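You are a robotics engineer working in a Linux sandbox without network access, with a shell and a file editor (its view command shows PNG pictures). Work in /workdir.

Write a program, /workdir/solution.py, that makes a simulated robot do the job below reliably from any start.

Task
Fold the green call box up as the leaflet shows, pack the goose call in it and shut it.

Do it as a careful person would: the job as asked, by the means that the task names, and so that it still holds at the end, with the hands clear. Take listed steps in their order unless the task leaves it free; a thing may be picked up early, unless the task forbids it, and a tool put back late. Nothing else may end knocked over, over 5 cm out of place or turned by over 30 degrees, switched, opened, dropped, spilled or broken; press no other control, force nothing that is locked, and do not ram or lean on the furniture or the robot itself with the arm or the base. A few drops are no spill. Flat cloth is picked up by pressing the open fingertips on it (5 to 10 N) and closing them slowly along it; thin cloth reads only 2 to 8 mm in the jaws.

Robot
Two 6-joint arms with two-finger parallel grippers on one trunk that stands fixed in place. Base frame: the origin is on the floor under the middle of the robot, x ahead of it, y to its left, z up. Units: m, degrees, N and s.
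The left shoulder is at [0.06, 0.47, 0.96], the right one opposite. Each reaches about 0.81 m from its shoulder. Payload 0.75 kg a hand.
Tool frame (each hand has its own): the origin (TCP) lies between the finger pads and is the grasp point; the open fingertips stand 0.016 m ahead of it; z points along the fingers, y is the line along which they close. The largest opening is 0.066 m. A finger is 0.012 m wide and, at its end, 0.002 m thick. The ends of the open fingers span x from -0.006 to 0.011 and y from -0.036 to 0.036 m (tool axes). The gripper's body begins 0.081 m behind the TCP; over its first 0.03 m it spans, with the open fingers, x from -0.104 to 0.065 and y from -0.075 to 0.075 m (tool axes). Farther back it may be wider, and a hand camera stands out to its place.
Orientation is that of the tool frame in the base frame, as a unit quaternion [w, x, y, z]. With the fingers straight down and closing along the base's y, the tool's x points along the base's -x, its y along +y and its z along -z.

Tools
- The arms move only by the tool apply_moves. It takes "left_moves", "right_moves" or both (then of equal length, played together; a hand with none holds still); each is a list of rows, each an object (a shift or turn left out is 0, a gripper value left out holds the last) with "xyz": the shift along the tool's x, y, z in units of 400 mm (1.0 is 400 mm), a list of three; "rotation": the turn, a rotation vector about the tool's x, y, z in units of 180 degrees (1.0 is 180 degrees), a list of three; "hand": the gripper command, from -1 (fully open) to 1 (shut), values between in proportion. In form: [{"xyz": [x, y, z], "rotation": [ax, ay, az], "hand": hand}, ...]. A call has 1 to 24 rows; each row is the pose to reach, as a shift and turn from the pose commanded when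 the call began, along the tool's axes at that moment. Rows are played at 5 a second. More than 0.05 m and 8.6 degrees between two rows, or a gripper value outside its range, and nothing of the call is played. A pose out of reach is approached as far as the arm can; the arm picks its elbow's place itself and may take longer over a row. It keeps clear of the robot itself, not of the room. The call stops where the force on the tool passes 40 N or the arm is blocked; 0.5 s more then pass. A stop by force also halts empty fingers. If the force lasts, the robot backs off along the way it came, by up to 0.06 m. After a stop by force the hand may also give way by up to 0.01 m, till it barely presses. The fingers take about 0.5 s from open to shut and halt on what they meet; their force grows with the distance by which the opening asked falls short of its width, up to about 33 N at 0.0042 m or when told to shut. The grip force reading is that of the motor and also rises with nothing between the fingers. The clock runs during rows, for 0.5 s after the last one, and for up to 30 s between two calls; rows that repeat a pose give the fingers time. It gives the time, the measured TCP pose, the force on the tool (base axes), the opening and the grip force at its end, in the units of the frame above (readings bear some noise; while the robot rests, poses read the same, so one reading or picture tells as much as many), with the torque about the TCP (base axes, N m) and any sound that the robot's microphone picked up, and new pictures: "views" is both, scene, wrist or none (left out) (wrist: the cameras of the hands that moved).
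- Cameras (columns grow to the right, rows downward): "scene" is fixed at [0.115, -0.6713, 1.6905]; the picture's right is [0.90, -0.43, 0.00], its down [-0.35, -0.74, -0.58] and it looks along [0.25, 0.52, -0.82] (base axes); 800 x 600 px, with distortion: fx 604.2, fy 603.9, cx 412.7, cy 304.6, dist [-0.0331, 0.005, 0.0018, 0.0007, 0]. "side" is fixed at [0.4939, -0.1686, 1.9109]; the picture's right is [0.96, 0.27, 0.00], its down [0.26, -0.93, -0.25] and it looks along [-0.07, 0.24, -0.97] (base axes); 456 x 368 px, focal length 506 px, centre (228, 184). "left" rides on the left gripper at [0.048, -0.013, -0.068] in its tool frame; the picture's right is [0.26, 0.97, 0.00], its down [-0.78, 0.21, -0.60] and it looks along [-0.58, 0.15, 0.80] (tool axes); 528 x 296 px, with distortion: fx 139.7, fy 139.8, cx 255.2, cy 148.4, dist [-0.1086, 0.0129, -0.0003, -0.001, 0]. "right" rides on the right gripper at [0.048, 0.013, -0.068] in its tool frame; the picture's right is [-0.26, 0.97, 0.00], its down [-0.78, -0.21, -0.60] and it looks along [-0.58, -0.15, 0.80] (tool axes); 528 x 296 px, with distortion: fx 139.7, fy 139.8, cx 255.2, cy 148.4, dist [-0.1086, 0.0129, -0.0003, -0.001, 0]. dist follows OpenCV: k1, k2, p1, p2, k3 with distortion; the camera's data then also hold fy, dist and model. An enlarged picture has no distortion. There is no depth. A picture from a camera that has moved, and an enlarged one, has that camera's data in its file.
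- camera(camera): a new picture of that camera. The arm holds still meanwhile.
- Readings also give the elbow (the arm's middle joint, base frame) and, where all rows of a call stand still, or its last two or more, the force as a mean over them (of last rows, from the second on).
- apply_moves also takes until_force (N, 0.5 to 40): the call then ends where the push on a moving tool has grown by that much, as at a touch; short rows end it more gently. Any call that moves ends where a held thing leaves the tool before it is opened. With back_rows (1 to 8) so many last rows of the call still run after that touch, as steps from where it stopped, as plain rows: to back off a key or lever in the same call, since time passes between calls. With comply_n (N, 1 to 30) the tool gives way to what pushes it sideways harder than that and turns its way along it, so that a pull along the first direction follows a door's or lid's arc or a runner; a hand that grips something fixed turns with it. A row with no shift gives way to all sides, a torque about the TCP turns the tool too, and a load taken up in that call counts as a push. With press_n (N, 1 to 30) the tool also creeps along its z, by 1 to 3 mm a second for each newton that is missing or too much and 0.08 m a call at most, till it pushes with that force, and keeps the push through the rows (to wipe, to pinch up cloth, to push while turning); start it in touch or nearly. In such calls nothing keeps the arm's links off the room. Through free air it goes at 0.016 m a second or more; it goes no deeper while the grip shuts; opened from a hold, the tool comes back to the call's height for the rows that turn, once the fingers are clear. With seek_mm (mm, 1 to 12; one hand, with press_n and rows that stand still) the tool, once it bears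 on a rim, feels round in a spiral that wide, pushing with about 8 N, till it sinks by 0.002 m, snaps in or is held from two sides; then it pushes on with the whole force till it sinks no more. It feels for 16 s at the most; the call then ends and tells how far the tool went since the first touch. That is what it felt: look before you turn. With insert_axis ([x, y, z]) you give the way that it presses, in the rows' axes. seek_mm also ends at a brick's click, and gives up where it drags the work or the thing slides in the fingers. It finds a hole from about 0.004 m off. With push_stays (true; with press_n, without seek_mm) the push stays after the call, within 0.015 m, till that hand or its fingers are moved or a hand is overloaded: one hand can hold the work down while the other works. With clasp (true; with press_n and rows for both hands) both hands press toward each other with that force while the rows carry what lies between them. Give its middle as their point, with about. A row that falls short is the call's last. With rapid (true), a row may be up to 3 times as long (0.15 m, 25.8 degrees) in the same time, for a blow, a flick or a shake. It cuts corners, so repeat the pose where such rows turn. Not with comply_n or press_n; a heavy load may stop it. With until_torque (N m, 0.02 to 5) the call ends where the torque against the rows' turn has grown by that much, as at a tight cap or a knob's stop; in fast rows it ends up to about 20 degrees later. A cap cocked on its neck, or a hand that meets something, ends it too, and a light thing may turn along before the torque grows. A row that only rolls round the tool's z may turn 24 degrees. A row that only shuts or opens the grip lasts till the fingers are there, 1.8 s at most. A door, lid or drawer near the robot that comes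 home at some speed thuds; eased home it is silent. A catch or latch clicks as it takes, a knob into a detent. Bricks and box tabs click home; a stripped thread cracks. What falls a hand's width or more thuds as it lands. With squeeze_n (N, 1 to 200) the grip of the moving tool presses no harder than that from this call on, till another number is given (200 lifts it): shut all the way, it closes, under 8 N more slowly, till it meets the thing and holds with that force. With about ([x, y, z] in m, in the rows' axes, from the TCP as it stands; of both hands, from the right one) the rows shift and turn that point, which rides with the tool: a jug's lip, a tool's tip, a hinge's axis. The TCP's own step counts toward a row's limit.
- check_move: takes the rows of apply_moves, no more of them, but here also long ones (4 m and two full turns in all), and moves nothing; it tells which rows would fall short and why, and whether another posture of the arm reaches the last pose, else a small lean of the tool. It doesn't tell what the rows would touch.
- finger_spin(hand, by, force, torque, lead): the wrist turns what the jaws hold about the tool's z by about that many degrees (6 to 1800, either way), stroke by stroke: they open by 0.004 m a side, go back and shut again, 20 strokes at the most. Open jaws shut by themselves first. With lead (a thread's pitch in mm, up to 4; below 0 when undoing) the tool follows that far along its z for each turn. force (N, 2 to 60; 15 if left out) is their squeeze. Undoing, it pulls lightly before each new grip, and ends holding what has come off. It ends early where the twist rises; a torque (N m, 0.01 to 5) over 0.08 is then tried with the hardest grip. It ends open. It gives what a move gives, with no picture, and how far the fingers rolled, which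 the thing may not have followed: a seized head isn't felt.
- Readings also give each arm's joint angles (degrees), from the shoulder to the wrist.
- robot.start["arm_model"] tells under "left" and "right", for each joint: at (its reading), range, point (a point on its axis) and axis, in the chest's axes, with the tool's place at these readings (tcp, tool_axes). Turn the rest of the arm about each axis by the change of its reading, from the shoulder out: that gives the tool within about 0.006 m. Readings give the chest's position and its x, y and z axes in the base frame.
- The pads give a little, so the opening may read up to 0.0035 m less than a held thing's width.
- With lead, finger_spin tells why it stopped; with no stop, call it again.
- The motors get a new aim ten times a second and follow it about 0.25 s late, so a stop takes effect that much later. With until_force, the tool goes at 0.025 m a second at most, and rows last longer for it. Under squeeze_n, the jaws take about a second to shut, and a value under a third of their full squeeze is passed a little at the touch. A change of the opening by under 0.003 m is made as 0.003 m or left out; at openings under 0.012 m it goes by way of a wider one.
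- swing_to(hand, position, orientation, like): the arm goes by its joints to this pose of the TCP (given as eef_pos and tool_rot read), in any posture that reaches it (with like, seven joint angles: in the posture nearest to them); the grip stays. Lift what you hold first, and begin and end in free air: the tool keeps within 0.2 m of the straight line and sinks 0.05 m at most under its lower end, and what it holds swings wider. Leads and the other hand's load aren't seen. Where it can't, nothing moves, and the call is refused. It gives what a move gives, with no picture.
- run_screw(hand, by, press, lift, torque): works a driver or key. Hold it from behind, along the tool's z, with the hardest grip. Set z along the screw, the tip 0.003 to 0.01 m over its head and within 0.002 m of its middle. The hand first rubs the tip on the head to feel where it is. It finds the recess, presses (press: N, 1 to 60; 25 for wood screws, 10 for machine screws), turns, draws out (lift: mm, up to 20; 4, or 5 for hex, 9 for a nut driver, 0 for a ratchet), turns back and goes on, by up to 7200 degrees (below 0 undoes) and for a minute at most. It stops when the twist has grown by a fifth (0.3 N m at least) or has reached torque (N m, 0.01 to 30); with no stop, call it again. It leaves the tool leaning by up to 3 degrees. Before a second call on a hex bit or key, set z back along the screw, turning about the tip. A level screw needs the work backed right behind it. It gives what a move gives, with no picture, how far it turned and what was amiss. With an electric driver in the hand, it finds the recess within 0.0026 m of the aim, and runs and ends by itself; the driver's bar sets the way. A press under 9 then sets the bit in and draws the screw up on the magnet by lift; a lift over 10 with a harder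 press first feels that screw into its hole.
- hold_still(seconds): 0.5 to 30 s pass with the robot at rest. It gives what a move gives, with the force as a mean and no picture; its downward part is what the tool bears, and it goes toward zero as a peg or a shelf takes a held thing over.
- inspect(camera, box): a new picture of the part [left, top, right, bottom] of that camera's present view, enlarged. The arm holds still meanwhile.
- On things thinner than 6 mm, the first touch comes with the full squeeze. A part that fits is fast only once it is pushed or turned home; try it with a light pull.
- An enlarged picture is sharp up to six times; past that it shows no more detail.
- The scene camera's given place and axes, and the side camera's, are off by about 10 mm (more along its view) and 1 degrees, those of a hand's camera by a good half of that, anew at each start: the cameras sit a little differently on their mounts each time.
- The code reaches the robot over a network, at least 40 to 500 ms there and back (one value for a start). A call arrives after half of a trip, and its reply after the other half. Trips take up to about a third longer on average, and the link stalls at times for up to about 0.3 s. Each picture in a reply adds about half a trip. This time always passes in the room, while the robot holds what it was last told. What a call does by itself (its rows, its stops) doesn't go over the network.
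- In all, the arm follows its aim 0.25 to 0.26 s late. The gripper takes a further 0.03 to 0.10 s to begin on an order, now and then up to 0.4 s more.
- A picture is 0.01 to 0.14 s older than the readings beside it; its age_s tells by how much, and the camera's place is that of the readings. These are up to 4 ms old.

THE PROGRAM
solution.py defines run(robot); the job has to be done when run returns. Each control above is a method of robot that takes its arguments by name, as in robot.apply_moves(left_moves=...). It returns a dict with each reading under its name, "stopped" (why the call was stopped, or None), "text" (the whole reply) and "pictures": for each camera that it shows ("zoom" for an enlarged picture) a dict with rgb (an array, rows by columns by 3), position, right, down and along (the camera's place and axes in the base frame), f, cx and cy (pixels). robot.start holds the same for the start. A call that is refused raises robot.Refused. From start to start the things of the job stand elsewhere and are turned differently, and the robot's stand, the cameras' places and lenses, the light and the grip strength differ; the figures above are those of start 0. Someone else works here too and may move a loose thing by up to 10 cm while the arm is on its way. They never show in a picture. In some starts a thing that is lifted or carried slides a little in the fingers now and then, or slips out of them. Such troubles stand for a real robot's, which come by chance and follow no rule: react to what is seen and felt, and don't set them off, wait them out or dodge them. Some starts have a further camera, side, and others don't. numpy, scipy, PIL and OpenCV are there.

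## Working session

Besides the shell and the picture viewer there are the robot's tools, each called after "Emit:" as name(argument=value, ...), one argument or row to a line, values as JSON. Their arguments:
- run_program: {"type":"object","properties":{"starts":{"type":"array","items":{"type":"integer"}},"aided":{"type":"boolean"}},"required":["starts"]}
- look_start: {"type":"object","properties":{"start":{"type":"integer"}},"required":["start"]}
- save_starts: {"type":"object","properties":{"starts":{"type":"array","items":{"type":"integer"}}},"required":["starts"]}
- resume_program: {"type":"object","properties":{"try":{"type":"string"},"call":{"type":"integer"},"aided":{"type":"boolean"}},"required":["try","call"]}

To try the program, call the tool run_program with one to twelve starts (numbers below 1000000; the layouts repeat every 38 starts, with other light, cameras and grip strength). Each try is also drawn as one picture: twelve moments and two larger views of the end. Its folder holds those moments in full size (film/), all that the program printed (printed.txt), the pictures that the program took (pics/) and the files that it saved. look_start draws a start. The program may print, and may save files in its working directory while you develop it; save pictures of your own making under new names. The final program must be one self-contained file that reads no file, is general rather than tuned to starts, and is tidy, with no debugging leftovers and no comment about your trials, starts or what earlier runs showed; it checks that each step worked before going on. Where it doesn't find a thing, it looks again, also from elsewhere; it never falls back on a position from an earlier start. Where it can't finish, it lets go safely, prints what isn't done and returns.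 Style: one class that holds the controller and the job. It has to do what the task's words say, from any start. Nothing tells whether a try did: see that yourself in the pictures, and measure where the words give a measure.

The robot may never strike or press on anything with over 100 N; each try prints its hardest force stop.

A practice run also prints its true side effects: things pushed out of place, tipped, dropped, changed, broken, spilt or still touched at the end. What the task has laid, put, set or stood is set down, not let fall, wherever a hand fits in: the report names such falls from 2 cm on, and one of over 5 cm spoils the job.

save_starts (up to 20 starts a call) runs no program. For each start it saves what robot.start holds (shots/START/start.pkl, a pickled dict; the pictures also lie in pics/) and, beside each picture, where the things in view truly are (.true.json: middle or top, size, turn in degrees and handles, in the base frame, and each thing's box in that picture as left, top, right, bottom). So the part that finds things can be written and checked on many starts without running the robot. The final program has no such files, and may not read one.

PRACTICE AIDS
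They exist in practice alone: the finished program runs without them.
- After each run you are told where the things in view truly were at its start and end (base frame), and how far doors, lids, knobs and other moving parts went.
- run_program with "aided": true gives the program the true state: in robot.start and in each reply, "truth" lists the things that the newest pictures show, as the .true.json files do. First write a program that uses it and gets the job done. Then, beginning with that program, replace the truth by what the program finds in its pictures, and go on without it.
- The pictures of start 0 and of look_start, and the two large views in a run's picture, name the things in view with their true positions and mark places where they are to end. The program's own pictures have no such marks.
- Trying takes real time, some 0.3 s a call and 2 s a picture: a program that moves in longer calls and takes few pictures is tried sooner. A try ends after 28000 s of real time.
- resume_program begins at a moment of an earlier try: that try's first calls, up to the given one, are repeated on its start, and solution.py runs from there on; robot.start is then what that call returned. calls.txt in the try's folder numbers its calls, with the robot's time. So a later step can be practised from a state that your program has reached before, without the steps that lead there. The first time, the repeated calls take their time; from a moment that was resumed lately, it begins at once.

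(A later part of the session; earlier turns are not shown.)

Emit:
run_program(
  starts=[80,81,82,83,84,85],
  aided=true,
)

```text
start 80: the program ran to its end; ended at 718 s after 353 calls; force stops 0; side effects: none; picture: runs/078_start80/film.png
truly, at the start (base frame, m): green call box middle [0.356, 0.152, 0.741], turned -93.0 degrees; goose call middle [0.412, -0.194, 0.756], turned 89.0 degrees; green call box inside top [0.36, 0.152, 0.743], turned -93.0 degrees; green call box right inner wall middle [0.348, -0.044, 0.741], turned to -0.0 degrees (shut 90.0, open 0.0); green call box right wall top middle [0.349, -0.011, 0.741], turned to -0.0 degrees (shut 90.0, open 0.0); green call box right outer wall middle [0.351, 0.023, 0.741], turned to -0.0 degrees (shut 90.0, open 0.0); green call box right front ear middle [0.271, 0.038, 0.741], turned to -0.0 degrees (shut 90.0, open 0.0); green call box right back ear middle [0.432, 0.031, 0.741], turned to 0.0 degrees (shut 90.0, open 0.0); green call box right lid wing middle [0.514, 0.036, 0.741], turned to 0.0 degrees (shut 90.0, open 0.0); green call box left outer wall middle [0.362, 0.281, 0.741], turned to -0.0 degrees (shut 90.0, open 0.0); green call box front wall middle [0.275, 0.155, 0.741], turned to -0.0 degrees (shut 90.0, open 0.0); green call box back wall middle [0.438, 0.148, 0.741], turned to -0.0 degrees (shut 90.0, open 0.0); green call box left wall top middle [0.363, 0.315, 0.741], turned to -0.0 degrees (shut 90.0, open 0.0); green call box left front ear middle [0.281, 0.273, 0.741], turned to -0.0 degrees (shut 90.0, open 0.0); green call box left back ear middle [0.442, 0.266, 0.741], turned to 0.0 degrees (shut 90.0, open 0.0); green call box left inner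 wall middle [0.365, 0.348, 0.741], turned to -0.0 degrees (shut 90.0, open 0.0)
truly, at the end (base frame, m): green call box right wall top middle [0.355, -0.083, 0.802], turned to 93.4 degrees (shut 90.0, open 0.0); green call box left wall top middle [0.356, 0.107, 0.803], turned to 86.4 degrees (shut 90.0, open 0.0); green call box right outer wall middle [0.355, -0.086, 0.772], turned to 89.6 degrees (shut 90.0, open 0.0); green call box left outer wall middle [0.356, 0.111, 0.772], turned to 89.6 degrees (shut 90.0, open 0.0); green call box right inner wall middle [0.355, -0.079, 0.772], turned to 85.9 degrees (shut 90.0, open 0.0); green call box right lid wing middle [0.356, -0.073, 0.778], turned to 95.9 degrees (shut 90.0, open 0.0); green call box left inner wall middle [0.356, 0.103, 0.773], turned to 92.9 degrees (shut 90.0, open 0.0); green call box lid middle [0.356, 0.012, 0.8], turned to 91.5 degrees (shut 90.0, open 0.0); green call box front wall middle [0.303, 0.012, 0.772], turned to 89.2 degrees (shut 90.0, open 0.0); green call box back wall middle [0.406, 0.012, 0.772], turned to 91.2 degrees (shut 90.0, open 0.0)
truly, parts that move: green call box right inner wall turns from 90 (shut) to 0 (open) degrees: -0 at the start, -0.1 to 108.8 on the way, 85.9 at the end; green call box right wall top turns from 90 (shut) to 0 (open) degrees: -0 at the start, -0.1 to 98.6 on the way, 93.4 at the end; green call box right outer wall turns from 90 (shut) to 0 (open) degrees: -0 at the start, -0 to 90.5 on the way, 89.6 at the end; green call box right front ear turns from 90 (shut) to 0 (open) degrees: -0 at the start, -27.8 to 172 on the way, 89.8 at the end; green call box right back ear turns from 90 (shut) to 0 (open) degrees: 0 at the start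, -27.8 to 160.1 on the way, 89.6 at the end; green call box right lid wing turns from 90 (shut) to 0 (open) degrees: 0 at the start, 0 to 163.9 on the way, 95.9 at the end; green call box left outer wall turns from 90 (shut) to 0 (open) degrees: -0 at the start, -1 to 90.8 on the way, 89.6 at the end; green call box front wall turns from 90 (shut) to 0 (open) degrees: -0 at the start, -0 to 148.3 on the way, 89.2 at the end
The box is folded, packed and shut.

start 81: the program ran to its end; ended at 842 s after 353 calls; force stops 0; side effects: none; picture: runs/078_start81/film.png
truly, at the start (base frame, m): green call box middle [0.363, 0.003, 0.741], turned -84.0 degrees; goose call middle [0.444, -0.218, 0.756], turned 47.0 degrees; green call box inside top [0.367, 0.003, 0.743], turned -84.0 degrees; green call box right inner wall middle [0.384, -0.192, 0.741], turned to -0.0 degrees (shut 90.0, open 0.0); green call box right wall top middle [0.381, -0.159, 0.741], turned to -0.0 degrees (shut 90.0, open 0.0); green call box left outer wall middle [0.349, 0.131, 0.742], turned to 0.0 degrees (shut 90.0, open 0.0); green call box right outer wall middle [0.377, -0.126, 0.741], turned to -0.0 degrees (shut 90.0, open 0.0); green call box left front ear middle [0.27, 0.111, 0.741], turned to -0.0 degrees (shut 90.0, open 0.0); green call box left wall top middle [0.345, 0.164, 0.742], turned to -0.0 degrees (shut 90.0, open 0.0); green call box left back ear middle [0.43, 0.128, 0.741], turned to 0.0 degrees (shut 90.0, open 0.0); green call box right front ear middle [0.296, -0.123, 0.741], turned to -0.0 degrees (shut 90.0, open 0.0); green call box front wall middle [0.282, -0.006, 0.741], turned to 0.0 degrees (shut 90.0, open 0.0); green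 call box right back ear middle [0.456, -0.105, 0.741], turned to 0.0 degrees (shut 90.0, open 0.0); green call box left inner wall middle [0.341, 0.197, 0.742], turned to -0.0 degrees (shut 90.0, open 0.0); green call box back wall middle [0.445, 0.012, 0.741], turned to -0.0 degrees (shut 90.0, open 0.0); green call box left lid wing middle [0.512, 0.129, 0.741], turned to 0.0 degrees (shut 90.0, open 0.0)
truly, at the end (base frame, m): green call box right wall top middle [0.358, -0.08, 0.802], turned to 93.5 degrees (shut 90.0, open 0.0); green call box left wall top middle [0.357, 0.11, 0.802], turned to 91.7 degrees (shut 90.0, open 0.0); green call box right outer wall middle [0.358, -0.084, 0.772], turned to 89.6 degrees (shut 90.0, open 0.0); green call box left outer wall middle [0.357, 0.113, 0.772], turned to 89.6 degrees (shut 90.0, open 0.0); green call box right inner wall middle [0.358, -0.076, 0.772], turned to 85.8 degrees (shut 90.0, open 0.0); green call box right lid wing middle [0.36, -0.07, 0.778], turned to 95.6 degrees (shut 90.0, open 0.0); green call box left inner wall middle [0.357, 0.106, 0.773], turned to 87.6 degrees (shut 90.0, open 0.0); green call box lid middle [0.358, 0.015, 0.8], turned to 91.5 degrees (shut 90.0, open 0.0); green call box front wall middle [0.306, 0.015, 0.772], turned to 89.2 degrees (shut 90.0, open 0.0); green call box tuck flap middle [0.309, 0.015, 0.771], turned to 88.1 degrees (shut 90.0, open 0.0); green call box back wall middle [0.409, 0.015, 0.772], turned to 91.2 degrees (shut 90.0, open 0.0)
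truly, parts that move: green call box right inner wall turns from 90 (shut) to 0 (open) degrees: -0 at the start, -0.1 to 107.8 on the way, 85.8 at the end; green call box right wall top turns from 90 (shut) to 0 (open) degrees: -0 at the start, -0.1 to 98.8 on the way, 93.5 at the end; green call box left outer wall turns from 90 (shut) to 0 (open) degrees: 0 at the start, 0 to 90.8 on the way, 89.6 at the end; green call box right outer wall turns from 90 (shut) to 0 (open) degrees: -0 at the start, -0 to 90.6 on the way, 89.6 at the end; green call box left front ear turns from 90 (shut) to 0 (open) degrees: -0 at the start, -27.9 to 172 on the way, 89.7 at the end; green call box left wall top turns from 90 (shut) to 0 (open) degrees: -0 at the start, -0.1 to 98.2 on the way, 91.7 at the end; green call box left back ear turns from 90 (shut) to 0 (open) degrees: 0 at the start, -27.8 to 167.1 on the way, 89.7 at the end; green call box right front ear turns from 90 (shut) to 0 (open) degrees: -0 at the start, -27.9 to 172 on the way, 89.6 at the end
The box is folded, packed and shut.

start 82: the program ran to its end; ended at 896 s after 401 calls; force stops 0; side effects: none; picture: runs/078_start82/film.png
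truly, at the start (base frame, m): green call box middle [0.315, 0.046, 0.741], turned -116.0 degrees; goose call middle [0.402, -0.242, 0.756], turned -56.0 degrees; green call box inside top [0.319, 0.045, 0.743], turned -116.0 degrees; green call box left outer wall middle [0.373, 0.162, 0.741], turned to -0.0 degrees (shut 90.0, open 0.0); green call box left back ear middle [0.44, 0.116, 0.741], turned to 0.0 degrees (shut 90.0, open 0.0); green call box left wall top middle [0.388, 0.192, 0.741], turned to -0.0 degrees (shut 90.0, open 0.0); green call box left inner wall middle [0.402, 0.222, 0.741], turned to -0.0 degrees (shut 90.0, open 0.0); green call box left front ear middle [0.295, 0.187, 0.741], turned to -0.0 degrees (shut 90.0, open 0.0); green call box back wall middle [0.389, 0.01, 0.741], turned to -0.0 degrees (shut 90.0, open 0.0); green call box right lid wing middle [0.412, -0.124, 0.741], turned to 0.0 degrees (shut 90.0, open 0.0); green call box left lid wing middle [0.509, 0.072, 0.741], turned to 0.0 degrees (shut 90.0, open 0.0); green call box right back ear middle [0.335, -0.095, 0.741], turned to 0.0 degrees (shut 90.0, open 0.0); green call box front wall middle [0.242, 0.083, 0.741], turned to 0.0 degrees (shut 90.0, open 0.0); green call box lid middle [0.461, -0.026, 0.741], turned to -0.0 degrees (shut 90.0, open 0.0); green call box right wall top middle [0.243, -0.1, 0.741], turned to -0.0 degrees (shut 90.0, open 0.0); green call box right inner wall middle [0.228, -0.129, 0.741], turned to -0.0 degrees (shut 90.0, open 0.0)
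truly, at the end (base frame, m): green call box right wall top middle [0.354, -0.075, 0.802], turned to 93.9 degrees (shut 90.0, open 0.0); green call box left wall top middle [0.355, 0.116, 0.802], turned to 91.7 degrees (shut 90.0, open 0.0); green call box right outer wall middle [0.354, -0.078, 0.772], turned to 89.6 degrees (shut 90.0, open 0.0); green call box left outer wall middle [0.355, 0.119, 0.772], turned to 89.6 degrees (shut 90.0, open 0.0); green call box right inner wall middle [0.354, -0.071, 0.772], turned to 85.4 degrees (shut 90.0, open 0.0); green call box right lid wing middle [0.355, -0.064, 0.778], turned to 96.0 degrees (shut 90.0, open 0.0); green call box left inner wall middle [0.355, 0.112, 0.773], turned to 87.7 degrees (shut 90.0, open 0.0); green call box lid middle [0.355, 0.02, 0.8], turned to 91.5 degrees (shut 90.0, open 0.0); green call box front wall middle [0.303, 0.021, 0.772], turned to 89.2 degrees (shut 90.0, open 0.0); green call box back wall middle [0.405, 0.02, 0.772], turned to 91.2 degrees (shut 90.0, open 0.0); leaflet middle [0.698, 0.165, 0.873], turned -84.0 degrees
truly, parts that move: green call box left outer wall turns from 90 (shut) to 0 (open) degrees: -0 at the start, -0 to 90.8 on the way, 89.6 at the end; green call box left back ear turns from 90 (shut) to 0 (open) degrees: 0 at the start, -30.7 to 161.5 on the way, 89.6 at the end; green call box left wall top turns from 90 (shut) to 0 (open) degrees: -0 at the start, -0.1 to 98 on the way, 91.7 at the end; green call box left inner wall turns from 90 (shut) to 0 (open) degrees: -0 at the start, -0.1 to 107 on the way, 87.7 at the end; green call box left front ear turns from 90 (shut) to 0 (open) degrees: -0 at the start, -32 to 172 on the way, 89.8 at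 the end; green call box back wall turns from 90 (shut) to 0 (open) degrees: -0 at the start, -0.3 to 148.8 on the way, 91.2 at the end; green call box right lid wing turns from 90 (shut) to 0 (open) degrees: 0 at the start, -0.7 to 162.9 on the way, 96 at the end; green call box left lid wing turns from 90 (shut) to 0 (open) degrees: 0 at the start, 0 to 163.1 on the way, 95.6 at the end
The box is folded, packed and shut.

start 83: the program ran to its end; ended at 834 s after 389 calls; force stops 0; side effects: none; picture: runs/078_start83/film.png
truly, at the start (base frame, m): green call box middle [0.353, 0.168, 0.741], turned -74.0 degrees; goose call middle [0.483, -0.144, 0.756], turned 145.0 degrees; green call box inside top [0.357, 0.169, 0.743], turned -74.0 degrees; green call box right inner wall middle [0.406, -0.021, 0.741], turned to -0.0 degrees (shut 90.0, open 0.0); green call box right wall top middle [0.397, 0.011, 0.741], turned to -0.0 degrees (shut 90.0, open 0.0); green call box right front ear middle [0.307, 0.033, 0.741], turned to -0.0 degrees (shut 90.0, open 0.0); green call box right outer wall middle [0.388, 0.044, 0.741], turned to -0.0 degrees (shut 90.0, open 0.0); green call box right back ear middle [0.462, 0.077, 0.741], turned to 0.0 degrees (shut 90.0, open 0.0); green call box left outer wall middle [0.317, 0.292, 0.741], turned to -0.0 degrees (shut 90.0, open 0.0); green call box left back ear middle [0.398, 0.303, 0.741], turned to 0.0 degrees (shut 90.0, open 0.0); green call box back wall middle [0.432, 0.19, 0.741], turned to -0.0 degrees (shut 90.0, open 0.0); green call box left wall top middle [0.308, 0.324, 0.741], turned to -0.0 degrees (shut 90.0, open 0.0); green call box left front ear middle [0.243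, 0.259, 0.741], turned to -0.0 degrees (shut 90.0, open 0.0); green call box front wall middle [0.274, 0.145, 0.741], turned to 0.0 degrees (shut 90.0, open 0.0); green call box left inner wall middle [0.299, 0.356, 0.741], turned to -0.0 degrees (shut 90.0, open 0.0); green call box left lid wing middle [0.479, 0.317, 0.741], turned to 0.0 degrees (shut 90.0, open 0.0)
truly, at the end (base frame, m): green call box middle [0.355, 0.016, 0.741], turned -89.0 degrees; green call box right wall top middle [0.356, -0.079, 0.802], turned to 93.8 degrees (shut 90.0, open 0.0); green call box left wall top middle [0.354, 0.111, 0.802], turned to 92.3 degrees (shut 90.0, open 0.0); green call box right outer wall middle [0.356, -0.083, 0.772], turned to 89.6 degrees (shut 90.0, open 0.0); green call box left outer wall middle [0.354, 0.115, 0.772], turned to 89.6 degrees (shut 90.0, open 0.0); green call box right inner wall middle [0.356, -0.075, 0.772], turned to 85.5 degrees (shut 90.0, open 0.0); green call box right lid wing middle [0.357, -0.069, 0.778], turned to 95.8 degrees (shut 90.0, open 0.0); green call box left inner wall middle [0.354, 0.107, 0.773], turned to 87.0 degrees (shut 90.0, open 0.0); green call box lid middle [0.356, 0.016, 0.8], turned to 91.5 degrees (shut 90.0, open 0.0); green call box front wall middle [0.303, 0.016, 0.772], turned to 89.2 degrees (shut 90.0, open 0.0); green call box tuck flap middle [0.306, 0.016, 0.771], turned to 88.1 degrees (shut 90.0, open 0.0); green call box back wall middle [0.406, 0.016, 0.772], turned to 91.2 degrees (shut 90.0, open 0.0); leaflet middle [0.726, 0.239, 0.873], turned -85.0 degrees
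truly, parts that move: green call box right inner wall turns from 90 (shut) to 0 (open) degrees: -0 at the start, -0.1 to 109.9 on the way, 85.5 at the end; green call box right wall top turns from 90 (shut) to 0 (open) degrees: -0 at the start, -0.1 to 98.7 on the way, 93.8 at the end; green call box right front ear turns from 90 (shut) to 0 (open) degrees: -0 at the start, -27.8 to 172 on the way, 89.8 at the end; green call box right outer wall turns from 90 (shut) to 0 (open) degrees: -0 at the start, -0 to 90.6 on the way, 89.6 at the end; green call box right back ear turns from 90 (shut) to 0 (open) degrees: 0 at the start, -31.7 to 163.5 on the way, 89.7 at the end; green call box left outer wall turns from 90 (shut) to 0 (open) degrees: -0 at the start, -0 to 90.8 on the way, 89.6 at the end; green call box left back ear turns from 90 (shut) to 0 (open) degrees: 0 at the start, -31.7 to 163.2 on the way, 89.6 at the end; green call box back wall turns from 90 (shut) to 0 (open) degrees: -0 at the start, -0.3 to 149.1 on the way, 91.2 at the end
The box is folded, packed and shut.

start 84: the program ran to its end; ended at 743 s after 368 calls; force stops 0; side effects: none; picture: runs/078_start84/film.png
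truly, at the start (base frame, m): green call box middle [0.348, 0.035, 0.741], turned -90.0 degrees; goose call middle [0.434, -0.28, 0.756], turned -23.0 degrees; green call box inside top [0.352, 0.035, 0.743], turned -90.0 degrees; green call box front wall middle [0.266, 0.035, 0.741], turned to 0.0 degrees (shut 90.0, open 0.0); green call box left outer wall middle [0.348, 0.164, 0.741], turned to -0.0 degrees (shut 90.0, open 0.0); green call box back wall middle [0.43, 0.035, 0.741], turned to -0.0 degrees (shut 90.0, open 0.0); green call box left front ear middle [0.267, 0.153, 0.741], turned to -0.0 degrees (shut 90.0, open 0.0); green call box left back ear middle [0.428, 0.152, 0.741], turned to 0.0 degrees (shut 90.0, open 0.0); green call box left wall top middle [0.348, 0.198, 0.741], turned to -0.0 degrees (shut 90.0, open 0.0); green call box left inner wall middle [0.348, 0.231, 0.741], turned to -0.0 degrees (shut 90.0, open 0.0); green call box right outer wall middle [0.347, -0.094, 0.741], turned to -0.0 degrees (shut 90.0, open 0.0); green call box lid middle [0.51, 0.035, 0.741], turned to -0.0 degrees (shut 90.0, open 0.0); green call box right front ear middle [0.267, -0.082, 0.741], turned to -0.0 degrees (shut 90.0, open 0.0); green call box right back ear middle [0.428, -0.082, 0.741], turned to 0.0 degrees (shut 90.0, open 0.0); green call box left lid wing middle [0.51, 0.144, 0.741], turned to 0.0 degrees (shut 90.0, open 0.0); green call box right inner wall middle [0.347, -0.161, 0.741], turned to -0.0 degrees (shut 90.0, open 0.0)
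truly, at the end (base frame, m): green call box right wall top middle [0.357, -0.079, 0.802], turned to 94.4 degrees (shut 90.0, open 0.0); green call box left wall top middle [0.355, 0.112, 0.802], turned to 92.0 degrees (shut 90.0, open 0.0); green call box right outer wall middle [0.357, -0.082, 0.772], turned to 89.6 degrees (shut 90.0, open 0.0); green call box right inner wall middle [0.357, -0.075, 0.772], turned to 84.9 degrees (shut 90.0, open 0.0); green call box left outer wall middle [0.355, 0.115, 0.772], turned to 89.6 degrees (shut 90.0, open 0.0); green call box left inner wall middle [0.355, 0.108, 0.773], turned to 87.4 degrees (shut 90.0, open 0.0); green call box lid middle [0.357, 0.016, 0.8], turned to 91.5 degrees (shut 90.0, open 0.0); green call box front wall middle [0.304, 0.016, 0.772], turned to 89.2 degrees (shut 90.0, open 0.0); green call box tuck flap middle [0.307, 0.016, 0.771], turned to 88.1 degrees (shut 90.0, open 0.0); green call box back wall middle [0.407, 0.017, 0.772], turned to 91.2 degrees (shut 90.0, open 0.0)
truly, parts that move: green call box front wall turns from 90 (shut) to 0 (open) degrees: 0 at the start, 0 to 148.6 on the way, 89.2 at the end; green call box left outer wall turns from 90 (shut) to 0 (open) degrees: -0 at the start, -0 to 90.7 on the way, 89.6 at the end; green call box back wall turns from 90 (shut) to 0 (open) degrees: -0 at the start, -0.4 to 152 on the way, 91.2 at the end; green call box left front ear turns from 90 (shut) to 0 (open) degrees: -0 at the start, -28.5 to 172 on the way, 89.8 at the end; green call box left back ear turns from 90 (shut) to 0 (open) degrees: 0 at the start, -43.6 to 163.8 on the way, 89.6 at the end; green call box left wall top turns from 90 (shut) to 0 (open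) degrees: -0 at the start, -0.1 to 98.5 on the way, 92 at the end; green call box left inner wall turns from 90 (shut) to 0 (open) degrees: -0 at the start, -0.1 to 107.7 on the way, 87.4 at the end; green call box right outer wall turns from 90 (shut) to 0 (open) degrees: -0 at the start, -0 to 90.6 on the way, 89.6 at the end
The box is folded, packed and shut.

start 85: the program ran to its end; ended at 754 s after 361 calls; force stops 1, the hardest at 40 N; side effects: none; picture: runs/078_start85/film.png
truly, at the start (base frame, m): green call box middle [0.337, 0.189, 0.741], turned -90.0 degrees; goose call middle [0.398, -0.058, 0.756], turned 23.0 degrees; green call box inside top [0.341, 0.189, 0.743], turned -90.0 degrees; green call box left back ear middle [0.418, 0.307, 0.741], turned to 0.0 degrees (shut 90.0, open 0.0); green call box left inner wall middle [0.337, 0.385, 0.741], turned to -0.0 degrees (shut 90.0, open 0.0); green call box left wall top middle [0.337, 0.352, 0.741], turned to -0.0 degrees (shut 90.0, open 0.0); green call box left outer wall middle [0.337, 0.318, 0.741], turned to -0.0 degrees (shut 90.0, open 0.0); green call box left lid wing middle [0.5, 0.299, 0.741], turned to 0.0 degrees (shut 90.0, open 0.0); green call box left front ear middle [0.257, 0.307, 0.741], turned to -0.0 degrees (shut 90.0, open 0.0); green call box right inner wall middle [0.337, -0.007, 0.741], turned to -0.0 degrees (shut 90.0, open 0.0); green call box right wall top middle [0.337, 0.026, 0.741], turned to -0.0 degrees (shut 90.0, open 0.0); green call box back wall middle [0.419, 0.189, 0.741], turned to -0.0 degrees (shut 90.0, open 0.0); green call box right front ear middle [0.257, 0.072, 0.741], turned to -0.0 degrees (shut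 90.0, open 0.0); green call box right outer wall middle [0.337, 0.06, 0.741], turned to -0.0 degrees (shut 90.0, open 0.0); green call box lid middle [0.5, 0.189, 0.741], turned to -0.0 degrees (shut 90.0, open 0.0); green call box right back ear middle [0.418, 0.072, 0.741], turned to 0.0 degrees (shut 90.0, open 0.0)
truly, at the end (base frame, m): green call box left wall top middle [0.355, 0.115, 0.802], turned to 92.1 degrees (shut 90.0, open 0.0); green call box right wall top middle [0.352, -0.075, 0.802], turned to 92.7 degrees (shut 90.0, open 0.0); green call box left outer wall middle [0.355, 0.119, 0.772], turned to 89.6 degrees (shut 90.0, open 0.0); green call box right outer wall middle [0.352, -0.078, 0.772], turned to 89.6 degrees (shut 90.0, open 0.0); green call box left inner wall middle [0.355, 0.111, 0.773], turned to 87.2 degrees (shut 90.0, open 0.0); green call box right inner wall middle [0.352, -0.071, 0.773], turned to 86.6 degrees (shut 90.0, open 0.0); green call box lid middle [0.354, 0.02, 0.8], turned to 91.5 degrees (shut 90.0, open 0.0); green call box front wall middle [0.301, 0.021, 0.772], turned to 89.2 degrees (shut 90.0, open 0.0); green call box tuck flap middle [0.304, 0.021, 0.771], turned to 88.1 degrees (shut 90.0, open 0.0); green call box back wall middle [0.404, 0.019, 0.772], turned to 91.2 degrees (shut 90.0, open 0.0)
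truly, parts that move: green call box left back ear turns from 90 (shut) to 0 (open) degrees: 0 at the start, -31.5 to 165.3 on the way, 89.7 at the end; green call box left inner wall turns from 90 (shut) to 0 (open) degrees: -0 at the start, -0.1 to 108 on the way, 87.2 at the end; green call box left wall top turns from 90 (shut) to 0 (open) degrees: -0 at the start, -0.2 to 97.3 on the way, 92.1 at the end; green call box left outer wall turns from 90 (shut) to 0 (open) degrees: -0 at the start, -0.9 to 90.8 on the way, 89.6 at the end; green call box left lid wing turns from 90 (shut) to 0 (open) degrees: 0 at the start, 0 to 162.6 on the way, 95.7 at the end; green call box left front ear turns from 90 (shut) to 0 (open) degrees: -0 at the start, -27.8 to 172 on the way, 89.7 at the end; green call box right inner wall turns from 90 (shut) to 0 (open) degrees: -0 at the start, -0.1 to 106.6 on the way, 86.6 at the end; green call box right wall top turns from 90 (shut) to 0 (open) degrees: -0 at the start, -0.1 to 98.7 on the way, 92.7 at the end
The box is folded, packed and shut.
```

```bash
cd /workdir; bash dev/sum.sh 078 | grep -v "^  \(cal\|parked\|loose\|walls\|faced\|ears\)" | cut -c1-260; sed -n '/== packed/,$p' runs/078_start80/out.txt | cut -c1-170
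```

```text
runs/078_start80
  sideL 225 box=(401,-7,741,-12) Lo=90 F=90 B=88 Lfe=90 Lbe=90 Li=91 Lt=88 #215click tab t83 i96
  sideR 249 box=(403,-4,741,10) Ro=90 Rfe=90 Rbe=90 Ri=85 Rt=94 #239click tab t84 i95
  wingL 270 box=(359,11,741,-1) Lw=94 look0.88
  wings 291 box=(358,15,741,-1) Rw=97 look0.88
  flap 308 box=(358,15,741,0) Lid=-48 T=64
  packed 327 box=(355,14,741,0) call=(355,5,759,91)
  shut 353 box=(355,12,741,0) call=(356,3,759,91) Lid=92 T=88 look0.93{'lid':(134,92,7)}
  END 
runs/078_start81
  sideL 225 box=(397,-5,741,-10) F=90 Lfe=90 B=88 Lbe=90 Li=85 Lo=90 Lt=94 #215click tab t83 i96
  sideR 249 box=(399,0,741,11) Ro=90 Rfe=90 Rbe=90 Rt=94 Ri=85 #239click tab t84 i95 look0.89
  wingL 270 box=(357,16,741,0) Lw=96 look0.79
  wings 291 box=(359,16,741,0) Rw=97 look0.76
  flap 308 box=(357,17,741,1) Lid=-46 T=65 look0.85
  packed 327 box=(356,17,741,1) call=(361,9,759,90) look0.87
  shut 353 box=(358,15,741,0) call=(362,7,759,90) Lid=92 T=88 look0.84
  END 
runs/078_start82
  sideL 273 box=(400,-1,741,-12) F=90 Lo=90 Lfe=90 B=88 Lbe=90 Li=86 Lt=94 #263click tab t86 i93
  sideR 297 box=(402,0,741,11) Rt=95 Ro=90 Rfe=90 Rbe=90 Ri=84 #287click tab t86 i93
  wingL 318 box=(362,21,741,0) Lw=96 look0.86
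  wings 339 box=(361,21,741,-1) Rw=96 look0.82
  flap 356 box=(357,22,741,0) Lid=-48 T=65
  packed 375 box=(353,21,741,0) call=(356,16,759,-90)
  shut 401 box=(355,20,741,0) call=(357,15,759,-90) Lid=92 T=88
  END 
runs/078_start83
  sideL 261 box=(399,-4,741,-11) F=90 Lo=90 Lfe=90 B=88 Lbe=90 Li=86 Lt=94 #251click tab t84 i95
  sideR 285 box=(400,4,741,13) Ro=90 Rfe=90 Rbe=90 Ri=86 Rt=94 #275click tab t85 i95
  wingL 306 box=(358,15,741,0) Lw=95 look0.86
  wings 327 box=(356,18,741,1) Rw=97 look0.85
  flap 344 box=(356,20,741,1) Lid=-46 T=64
  packed 363 box=(354,19,741,1) call=(358,10,759,91)
  shut 389 box=(355,16,741,1) call=(360,8,759,91) Lid=92 T=88 look0.92{'lid':(125,92,2)}
  END 
runs/078_start84
  sideL 225 box=(399,-4,742,-11) F=90 Lo=90 Lfe=90 B=89 Lbe=90 Li=84 Lt=95 #215click tab t92 i88 look0.84{'flap':(-11,-1,1)}
  sideR 249 box=(402,2,741,11) Ro=90 Rfe=90 Rbe=90 Rt=94 Ri=85 #239click tab t86 i94 look0.84{'flap':(-14,-1,1)}
  wingL 270 box=(360,14,741,-1) Lid=2 Lw=93 look0.73{'lid':(15,2,1),'flap':(-15,-1,1),'leftwing':(83,93,4)}
  failedwings 291 box=(365,24,741,3) Rw=62 look0.78{'lid':(19,4,1),'flap':(-20,-1,1),'leftwing':(79,93,2)} FAILED-wings
  wings 306 box=(362,21,741,2) Lid=-4 Rw=81 look0.77{'lid':(8,-4,1),'flap':(-17,-1,1),'leftwing':(77,93,1)}
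  flap 323 box=(358,20,741,1) Lid=-45 T=63 look0.81{'leftwing':(77,93,2)}
  packed 342 box=(356,19,741,1) call=(360,13,759,-90) look0.78{'leftwing':(77,93,2)}
  shut 368 box=(356,16,741,1) call=(360,10,759,-90) Lid=92 T=88 Rw=89 look0.84{'leftwing':(73,93,1)}
  END 
runs/078_start85
  sideL 228 box=(391,-1,741,-11) Lo=90 F=90 Lfe=90 B=88 Lbe=90 Li=85 Lt=94 #218click tab t83 i97 look0.88
  sideR 252 box=(391,3,741,11) Ro=90 Rfe=90 Rbe=90 Rt=94 Ri=85 #242click tab t87 i92 look0.85
  wingL 273 box=(349,18,741,0) Lw=96 look0.77 LOOKOFF12
  wings 299 box=(351,21,741,0) Rw=96 look0.84
  flap 316 box=(350,21,741,1) Lid=-46 T=64 look0.79 LOOKOFF10
  packed 335 box=(349,21,741,1) call=(356,9,759,91) look0.76 LOOKOFF11
  shut 361 box=(353,20,741,-1) call=(360,8,759,89) Lid=92 T=88 LOOKOFF13
  END 
== packed call 327 t=653
#328 L[142 37 204] e[-1 -3 -0] F[-20 14 -5] R[11 130 89] e[1 -0 -1] g0.0 |
#329 L[130 9 151] e[-3 -1 -4] R[8 94 73] e[-2 0 -2] g0.0 |
#330 R[7 96 66] e[-3 2 -0] g0.0 F[-3 -0 20] | Lid=-47 T=65
#331 L[158 13 173] e[0 3 -3] F[21 -17 1] | Lid=-33
#332 L[112 13 173] e[2 3 -4] F[17 -15 -1] | B=91 Lid=-17 T=68
#333 L[63 12 163] e[-3 2 -1] | Lid=-1 T=73
#334 L[31 11 138] e[0 1 -5] | Lid=13 T=89
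#335 L[11 9 125] e[-4 -1 -3] F[11 -15 1] | Lid=30 T=91
#336 L[1 9 111] e[-5 -1 -3] | Lid=45 T=105
#337 L[-7 9 102] e[-4 -1 -4] | Lid=55 T=115
#338 L[-10 10 94] e[-3 -0 -4] | B=90 Lid=63 T=117 call=(356,5,759,91)
#339 L[-11 11 86] e[-0 1 -3] | Lid=68 T=115
#340 L[-2 14 89] e[8 4 1] | F=89 Li=93 Lid=63 T=105 box=(355,14,741,-1) call=(356,5,759,90)
#341 L[-4 16 77] e[8 6 -4] | B=91 Lt=86 Lid=74 T=101 call=(356,5,759,91)
#342 L[-16 14 62] e[-2 4 -9] | Lid=90 T=90 box=(355,14,741,0) call=(355,5,759,91)
#343 L[-16 14 59] e[-1 3 -1] F[-7 18 20] | Lid=92 T=88
#344 R[8 139 100] e[-2 -1 0] g0.0 | box=(355,13,741,0) call=(356,4,759,91)
#345 | box=(355,12,741,0) call=(356,3,759,91)
#346 L[-12 10 122] e[2 0 1] |
#347 L[-13 395 204] e[-0 -1 -1] R[-15 397 205] e[1 1 1] |
#348 |
#349 L[-16 249 175] e[0 0 -2] R[-23 229 198] e[-2 3 -2] |
  look 0.93 [-3.0 3.0 0.5] {'lid': (134, 92, 7), 'left top': (95, 86, 4), 'left inner': (86, 93, 4), 'left wing': (102, 94, 7), 'right front ear': (84, 90, 1), 'right bac
== shut call 353 t=717
```

View /workdir/runs/078_start80/film.png

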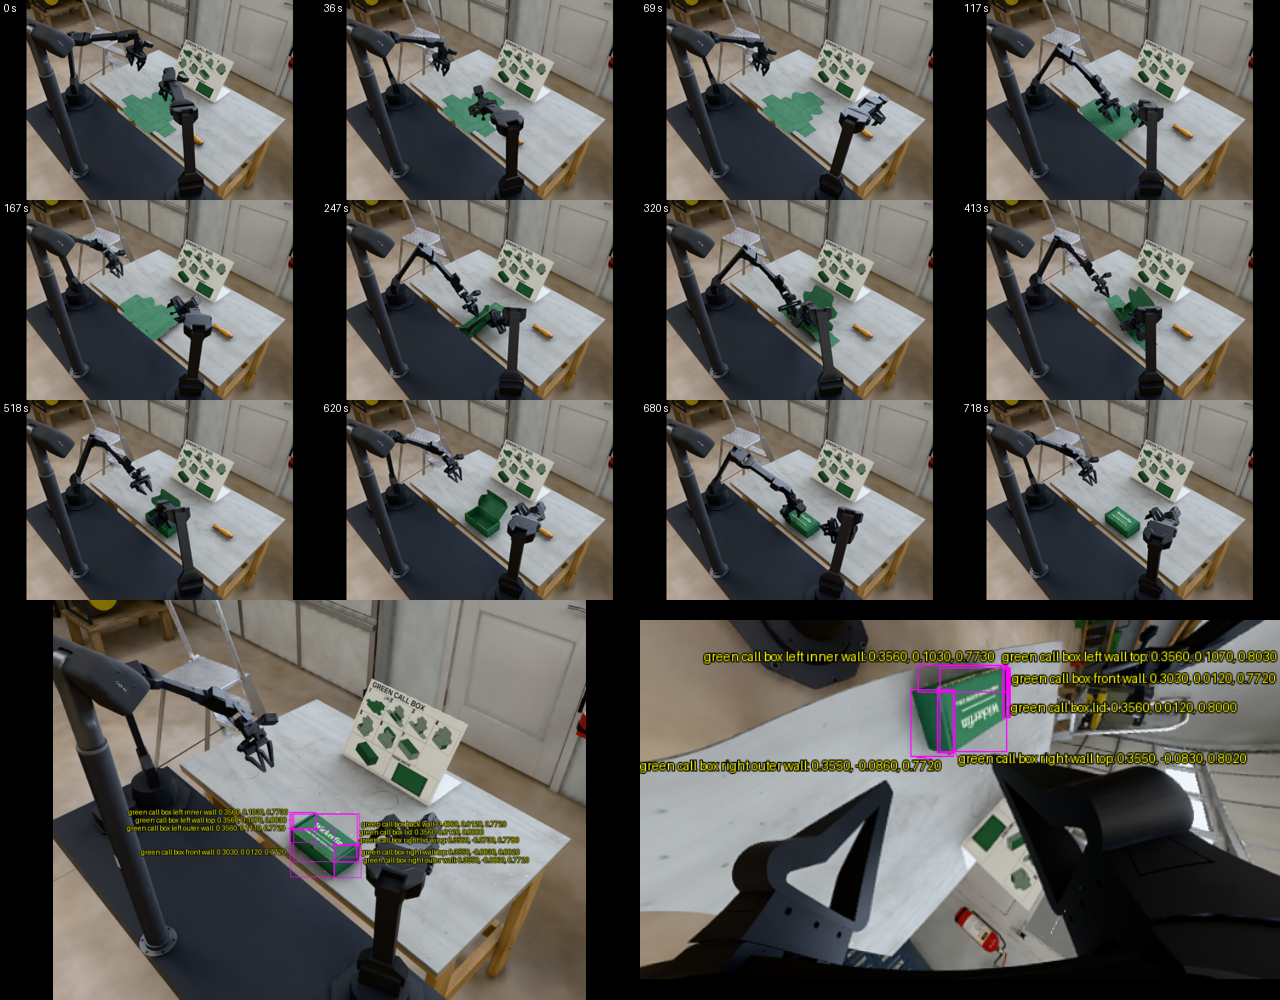

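```bash
cd /workdir && cat src/b_eyes.py; cat dev/lk.py; grep -n "offset\|seen-true\|look" runs/078_start84/out.txt | cut -c1-200 | head -30
```

```text
# A picture: the camera's place, axes and lens, and how green, light and orange each pixel is beside the table.
View = namedtuple('View', 'p R lens green light orange')


def view_of(picture):
    rgb = cv2.GaussianBlur(np.asarray(picture['rgb'], np.float32), (0, 0), 0.6)
    least = rgb.min(axis=2)
    r, g, b = np.moveaxis(rgb / np.median(rgb[least >= np.percentile(least, 85)], axis=0), 2, 0)
    dist = picture.get('dist')
    lens = (picture['f'], picture.get('fy', picture['f']), picture['cx'] - 0.5, picture['cy'] - 0.5,
            *(np.zeros(5) if dist is None else dist))
    orange = np.minimum((r - b) / (r + 0.1) - 0.24, (r - g) / (r + 0.1) - 0.03)
    return View(1000 * np.array(picture['position']), np.column_stack([picture[k] for k in ('right', 'down', 'along')]),
                lens, g - 0.7 * r - 0.3 * b, (r + g + b) / 3, orange)


def project(view, points):
    """The pixels of points; those outside the lens's field land far off the picture."""
    fx, fy, cx, cy, k1, k2, p1, p2, k3 = view.lens
    x, y, z = np.moveaxis((points - view.p) @ view.R, -1, 0)
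    z = np.maximum(z, np.hypot(x, y) / 4 + 1e-6)
    x, y = x / z, y / z
    r = x * x + y * y
    grow = 1 + r * (k1 + r * (k2 + r * k3)) if k2 > 0 else 1 + np.minimum(r, 1) * (k1 + np.minimum(r, 1) * k2)
    return np.stack([fx * (x * grow + 2 * p1 * x * y + p2 * (r + 2 * x * x)) + cx,
                     fy * (y * grow + p1 * (r + 2 * y * y) + 2 * p2 * x * y) + cy], -1)


def outward(view, points, directions):
    """The pixels of points on an outline, and the outline's normals there."""
    pixels = project(view, points)
    way = project(view, points + directions) - pixels
    return pixels, way[:, ::-1] * [1, -1] / (np.linalg.norm(way, axis=1)[:, None] + 1e-9)


def sample(image, pixels, outside=0.0):
    return map_coordinates(image, [pixels[..., 1], pixels[..., 0]], order=1, cval=outside)


def evidence(view):
    """1 where a pixel shows card, -1 where it shows what lies behind, 0 where the dark robot may hide either."""
    return np.where(view.green > 0.1, 1, np.where(view.light > 0.45, -1, 0)).astype(np.float32)


def seen_side(view, points, normals):
    return points + 1.5 * normals * np.sign(((view.p - points) * normals).sum(axis=1))[:, None]


def silhouette(shape, pixels):
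    mask = np.zeros(shape, np.uint8)
    for panel in range(len(RIMS)):
        cv2.fillPoly(mask, [np.round(16 * pixels[OWNER == panel]).astype(np.int32)], 1, shift=4)
    return mask


def search(views, box, span, turn):
    """The place and yaw, up to `span` and `turn` from those given, at which the box covers the most green."""
    place, steps = placement(box)[0], np.arange(-span - 300, span + 301, 5.0)
    grid = place + np.stack(np.meshgrid(steps, steps, 0), -1)[:, :, 0]
    maps = [sample(evidence(view), project(view, grid)) for view in views]

    def match(yaw):
        points, score = folded({**box, 'yaw': yaw})[0], 0
        for view, seen in zip(views, maps):
            shadow = view.p + (points - view.p) * (view.p[2] - place[2]) / np.maximum(view.p[2] - points[:, 2:], 20)
            score += cv2.matchTemplate(seen, np.float32(silhouette((121, 121), (shadow - place)[:, :2] / 5 + 60)), cv2.TM_CCORR)
        _, best, _, at = cv2.minMaxLoc(score)
        return best, *(place[:2] + 5 * np.array(at) - span), wrap(yaw)

    _, x, y, yaw = max(map(match, box['yaw'] + np.arange(-turn, turn + 1, 4)))
    return {**box, 'x': x, 'y': y, 'yaw': yaw}


def overlap(views, maps, box):
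    """How well the box's silhouette covers the green and keeps off the rest, as an area at the box (mm2)."""
    points, _, normals = folded(box)
    return sum(m[silhouette(m.shape, project(view, seen_side(view, points, normals))) > 0].sum()
               * (np.linalg.norm(placement(box)[0] - view.p) / view.lens[0])**2 for view, m in zip(views, maps))


def settle(views, box, loose):
    """Vary the loose values one by one, each by up to its allowance, for the best overlap.

    No crease is tried past square, where its panel would vanish in the silhouette of the others.
    """
    maps = [evidence(view) for view in views]
    for share in (1, 0.3):
        for name, allowance in loose.items():
            most = max(box[name], 90) if name in PANELS else np.inf
            trials = [{**box, name: min(box[name] + share * allowance * t, most)} for t in np.linspace(-1, 1, 9)]
            scores = [overlap(views, maps, trial) for trial in trials] - 150 * np.abs(np.linspace(-1, 1, 9))
            box = trials[np.argmax(scores)]
    return box


def edges(view, box, reach):
    """Where the card's outline shows against something light, within `reach` pixels of where it is expected.

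    Gives the rim points' numbers, the pixels found and the outline's normals there, and how many were looked for.
    """
    points, directions, normals = folded(box)
    points = seen_side(view, points, normals)
    pixels, out = outward(view, points, directions)
    mask = silhouette(view.green.shape, pixels).astype(np.float32)
    before, after = (sample(mask, pixels[:, None] + s * np.array([2, 3.5, 5])[:, None] * out[:, None], 0.5).mean(axis=1)
                     for s in (-1, 1))
    chosen = np.flatnonzero((np.abs(before - after) > 0.9) & (RIM[:, 6] == 0))
    out, offsets = (out * np.sign(before - after)[:, None])[chosen], np.arange(-reach - 4, reach + 4.1, 0.5)
    lines = pixels[chosen, None] + offsets[:, None] * out[:, None]
    found, hidden = [], 0
    for i, n, green, light in zip(chosen, out, sample(view.green, lines, np.nan), sample(view.light, lines)):
        middle = len(offsets) // 2
        hidden += not (green[middle + 6] > 0.1 or light[middle + 6] > 0.45)
        fall = np.nan_to_num(green[5:-11] - green[11:-5]) * (light[14:-2] > 0.45) * (1 - 0.3 * np.abs(offsets[8:-8]) / reach)
        j = fall.argmax() + 8
        high, low = green[j - 8:j - 4].mean(), green[j + 5:j + 9].mean()
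        if fall.max() > 0.06 and high - low > 0.09 and low < 0.08:
            share = np.clip((green[j - 5:j + 6] - low) / (high - low), -0.2, 1.2)
            found.append([i, *(pixels[i] + (offsets[j - 5] - 0.25 + 0.5 * share.sum()) * n), *n])
    found = np.array(found).reshape(-1, 5)
    return found[:, 0].astype(int), found[:, 1:3], found[:, 3:], len(chosen) - hidden


def fit(views, box, loose, reaches=(10, 6, 3, 2)):
    """Fit the loose values to the card's outline in all views.

    Gives the state, the share of the outline in sight that agrees with it, and how sure each value is.
    """
    names, allowance = list(loose), np.array(list(loose.values()), float)
    x = np.zeros(len(names))

    def state(x):
        return {**box, **{name: box[name] + change for name, change in zip(names, x * allowance)}}

    def misses(x):
        points, _, normals = folded(state(x))
        return np.concatenate([((project(view, seen_side(view, points[i], normals[i])) - pixels) * out).sum(axis=1)
                               for view, (i, pixels, out, _) in zip(views, found)])

    for reach in reaches:
        found = [edges(view, state(x), reach) for view in views]
        miss = misses(x)
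        slope = np.column_stack([(misses(x + 0.001 * e) - miss) / 0.001 for e in np.eye(len(x))])
        step = np.zeros(len(x))
        for _ in range(8):
            weight = 1 / ((reach / 3)**2 + (miss + slope @ step)**2) / 3
            sureness = slope.T @ (weight[:, None] * slope) + np.eye(len(x))
            step = -np.linalg.solve(sureness, slope.T @ (weight * miss) + x)
        x = x + step
    agreed = (np.abs(misses(x)) < 1.5).sum() / max(30, sum(f[3] for f in found))
    return state(x), agreed, dict(zip(names, allowance * np.sqrt(np.diag(np.linalg.inv(sureness)))))


def calls_in(view):
    """Every orange patch of the call's size in a view, as its misfit, centre and heading."""
    grid = np.stack(np.meshgrid(np.arange(120, 820, 2.0), np.arange(-620, 520, 2.0), TABLE + 16), -1)[:, :, 0]
    pixels, disc = project(view, grid), cv2.getStructuringElement(cv2.MORPH_ELLIPSE, (7, 7))
    light = sample(view.light, pixels)
    mask = cv2.morphologyEx(np.uint8((sample(view.orange, pixels) > 0) & (light > 0.13)), cv2.MORPH_CLOSE, disc)
    clear = (light > 0.3) | (sample(view.green, pixels) > 0.06)
    found = []
    for contour in cv2.findContours(mask, cv2.RETR_EXTERNAL, cv2.CHAIN_APPROX_SIMPLE)[0]:
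        if not 400 < cv2.contourArea(contour) < 2500:
            continue
        patch = cv2.drawContours(np.zeros_like(mask), [contour], 0, 1, -1)
        points = grid[patch > 0]
        axes = np.linalg.eigh(np.cov(points[:, :2].T))[1]
        low, high = np.percentile(points[:, :2] @ axes, (0.5, 99.5), axis=0)
        centre = np.r_[axes @ (low + high) / 2, TABLE + 16]
        slant = np.abs((view.p - centre)[:2] @ axes) / (view.p - centre)[2]
        misfit = np.abs(high - low - [32 * np.hypot(1, slant[0]), 128 + 22 * slant[1]]).sum()
        around = cv2.dilate(patch, disc, iterations=2) > cv2.dilate(patch, disc)
        found.append((misfit + 60 * (1 - clear[around].mean()) + 5 * slant.sum(), centre,
                      np.degrees(np.arctan2(axes[1, 1], axes[0, 1]))))
    return found


def mounted(camera, mount, joints):
    """The place and axes of a camera: a hand's camera rides on the tool."""
    tcp, tool = forward(camera, joints) if camera in HANDS else (np.zeros(3), np.eye(3))
    return tcp + tool @ mount[0], tool @ mount[1]


def on_fingers(views, mount):
    """The mount of a hand's camera, shifted so that the open fingers show where they do in all its views."""
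    points, directions = np.moveaxis(np.array(
        [(start + t * np.array(way), -s * sense * np.array(way)) for s in (1, -1) for start, way, sense, steps in (
            ((-1.5, 33 * s, 16), (-0.338, 0.089 * s, -1), 1, range(3, 28, 2)),
            ((8.2, 35.1 * s, 16), (0.203, 0.428 * s, -1), -1, range(3, 28, 2)),
            ((0, 33 * s, 16), (1, 0, 0), -1, range(1, 6))) for t in steps]), 1, 0)
    view, light = views[0]._replace(p=mount[0], R=mount[1]), np.percentile([v.light for v in views], 80, axis=0)
    shifts = np.stack(np.meshgrid(*[np.arange(-30, 31, 2.0)] * 3), -1).reshape(-1, 3)
    pixels, out = project(view, points - shifts[:, None]), outward(view, points, directions)[1]
    contrast = sum(s * sample(np.clip(light, 0.3, 0.6), pixels + 3 * s * out, 0.45) for s in (1, -1))
    view = view._replace(p=view.p + shifts[contrast.sum(axis=1).argmax()])
    for reach in (5, 3, 2):
        pixels, out = outward(view, points, directions)
        lines = pixels[:, None] + np.arange(-reach, reach + 0.1, 0.25)[:, None] * out[:, None]
        rise = sample(light, lines + out[:, None]) - sample(light, lines - out[:, None])
        found = lines[np.arange(len(lines)), rise.argmax(axis=1)]
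        view = view._replace(p=least_squares(lambda p: ((project(view._replace(p=p), points) - found) * out).sum(axis=1),
                                             view.p, loss='soft_l1', f_scale=0.5).x)
    return view.p, view.R


def adjust(box, shots, offset, mount):
    """The blank's place, the joints' offsets and the cameras' mounts that best explain all shots of the blank.

    A hand's camera may only swivel about the fingertips. Also gives by how many pixels the worst shot is still off.
    """
    def moved(camera, d):
        (p, R), tips = mount[camera], np.array([2.5, 0, 16])
        if camera in HANDS:
            return tips + turn_by(0.4 * d[3:]) @ (p - tips) + 0.15 * d[:3], turn_by(0.4 * d[3:]) @ R
        return p + 12 * d[:3], turn_by(d[3:]) @ R

    def unpack(x):
        return ({**box, 'x': box['x'] + 50 * x[0], 'y': box['y'] + 50 * x[1], 'yaw': box['yaw'] + 10 * x[2]},
                {h: offset[h] + 4 * d for h, d in zip(HANDS, x[3:15].reshape(2, 6))},
                {camera: moved(camera, d) for camera, d in zip(mount, x[15:].reshape(-1, 6))})

    def misses(x):
        blank, offsets, mounts = unpack(x)
        points, _, normals = folded(blank)
        for camera, q, view, (i, pixels, out, _) in shots:
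            p, R = mounted(camera, mounts[camera], q + offsets[camera] if camera in HANDS else None)
            view = view._replace(p=p, R=R)
            yield ((project(view, seen_side(view, points[i], normals[i])) - pixels) * out).sum(axis=1)

    x = least_squares(lambda x: np.concatenate([*(m / 2 for m in misses(x)), x]), np.zeros(15 + 6 * len(mount)),
                      loss='soft_l1', ftol=1e-5).x
    return *unpack(x), max(np.median(np.abs(m)) for m in misses(x))
# lk.py RUN call: load the survey pictures that end at this call
exec(open('/workdir/dev/lib.py').read())
def load(run,n):
    run=sorted(glob.glob('/workdir/runs/'+run+'*'))[0]; P=pickle.load(open(run+'/pics.pkl','rb')); ns={p['n']:p for p in P}
    got=[]; k=n
    while k in ns and ns[k]['camera'] not in [g['camera'] for g in got]: got.append(ns[k]); k-=1
    views=[]
    for p in got[::-1]:
        c=p['camera']; pos,R=mounted(c,p['mount'][c],p['q'][c]+p['offset'][c] if c in HANDS else None); views.append(view_of(p['picture'])._replace(p=pos,R=R))
    T=got[0]['truth']; b=T['green call box']; true={**FLAT,'x':1000*b['centre'][0],'y':1000*b['centre'][1],'z':TABLE,'yaw':b['yaw']+90}
    true.update({n[15:].replace('wall top','top').replace(' wall','').replace('lid wing','wing').replace('tuck ',''):t['now'] for n,t in T.items() if 'now' in t})
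    return views,dict(got[0]['box']),true,[p['picture']['rgb'] for p in got[::-1]]
def draw(views,rgbs,boxes,name):
    out=[]
    for v,rgb in zip(views,rgbs):
        px=project(v,folded(boxes[0])[0]); c=px.mean(0); r=max(np.ptp(px,axis=0))*0.62; k=220/r
        M=np.array([[k,0,220-k*c[0]],[0,k,220-k*c[1]]]); im=cv2.warpAffine(np.ascontiguousarray(rgb),M,(440,440))
        for b,col in zip(boxes,((255,0,0),(0,0,255))):
            px=project(v,folded(b)[0])@M[:,:2].T+M[:,2]
            for p in range(len(RIMS)): cv2.polylines(im,[np.int32(px[OWNER==p])],True,col,1)
        out.append(im)
    cv2.imwrite(name,np.hstack(out)[:,:,::-1])
23:offset [1.12 0.35 -0.33 -2.55 -0.01 0.06] [0.68 -0.09 -0.01 -1.33 -0.23 -2.34]
24:  seen-true [-1.9 0.5 -0.2]
35:  look 0.76 [-1.7 0.3 0.1] {}
41:  look 0.79 [-0.7 0.8 0.3] {}
47:  look 0.77 [-0.9 1.0 0.3] {}
56:  look 0.78 [-2.1 1.0 -0.4] {}
65:  look 0.78 [-1.4 0.7 -0.2] {}
74:  look 0.76 [-1.0 0.2 -0.3] {}
100:  look 0.77 [0.4 0.3 0.1] {'lid': (4, -2, 2), 'flap': (-11, -1, 2), 'left front ear': (4, -14, 2), 'right front ear': (-2, -14, 1), 'right back ear': (-13, -22, 3)}
107:  look 0.78 [-0.7 -0.1 0.5] {'back': (83, 89, 0), 'lid': (7, -2, 1), 'flap': (-14, -1, 1), 'left front ear': (-3, -14, 3), 'right front ear': (-1, -14, 1), 'right back ear': (-14, -22, 1)}
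129:  look 0.75 [-1.5 -0.2 -0.6] {'flap': (-16, -1, 2), 'left back ear': (103, 98, 5)}
151:  look 0.74 [-1.0 0.1 -0.6] {'flap': (-17, -1, 2), 'left back ear': (103, 98, 3), 'right front ear': (117, 103, 8), 'right back ear': (104, 98, 5)}
178:  look 0.84 [0.2 0.0 -0.7] {'lid': (5, -1, 1), 'flap': (-11, -1, 1), 'right front ear': (117, 103, 4), 'right back ear': (104, 98, 3)}
201:  look 0.84 [-1.1 0.0 0.2] {'back': (84, 89, 0), 'lid': (7, -1, 1), 'flap': (-14, -1, 1)}
220:  look 0.73 [-0.9 -0.0 0.1] {'back': (83, 90, 0), 'lid': (15, 2, 1), 'flap': (-15, -1, 1), 'left front ear': (80, 90, 2), 'left wing': (83, 93, 4)}
239:  look 0.78 [-2.0 1.5 0.4] {'back': (83, 91, 0), 'lid': (19, 4, 1), 'flap': (-20, -1, 1), 'left front ear': (79, 90, 2), 'left wing': (79, 93, 2)}
253:  look 0.77 [-1.2 0.9 0.4] {'back': (83, 89, 0), 'lid': (8, -4, 1), 'flap': (-17, -1, 1), 'left front ear': (79, 90, 1), 'left wing': (77, 93, 1)}
268:  look 0.81 [-1.2 0.1 -0.6] {'flap': (57, 63, 1), 'left front ear': (80, 90, 1), 'left back ear': (81, 90, 1), 'left wing': (77, 93, 2)}
279:  look 0.78 [1.0 -0.1 -0.8] {'lid': (-51, -45, 1), 'flap': (57, 63, 1), 'left front ear': (80, 90, 1), 'left back ear': (79, 90, 1), 'left wing': (77, 93, 2), 'right front ear': (84, 90, 2)}
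306:  look 0.84 [-0.6 0.4 -0.1] {'lid': (86, 92, 1), 'left front ear': (80, 90, 1), 'left back ear': (79, 90, 1), 'left wing': (73, 93, 1), 'right front ear': (84, 90, 2), 'right wing': (83, 89, 20)}
```

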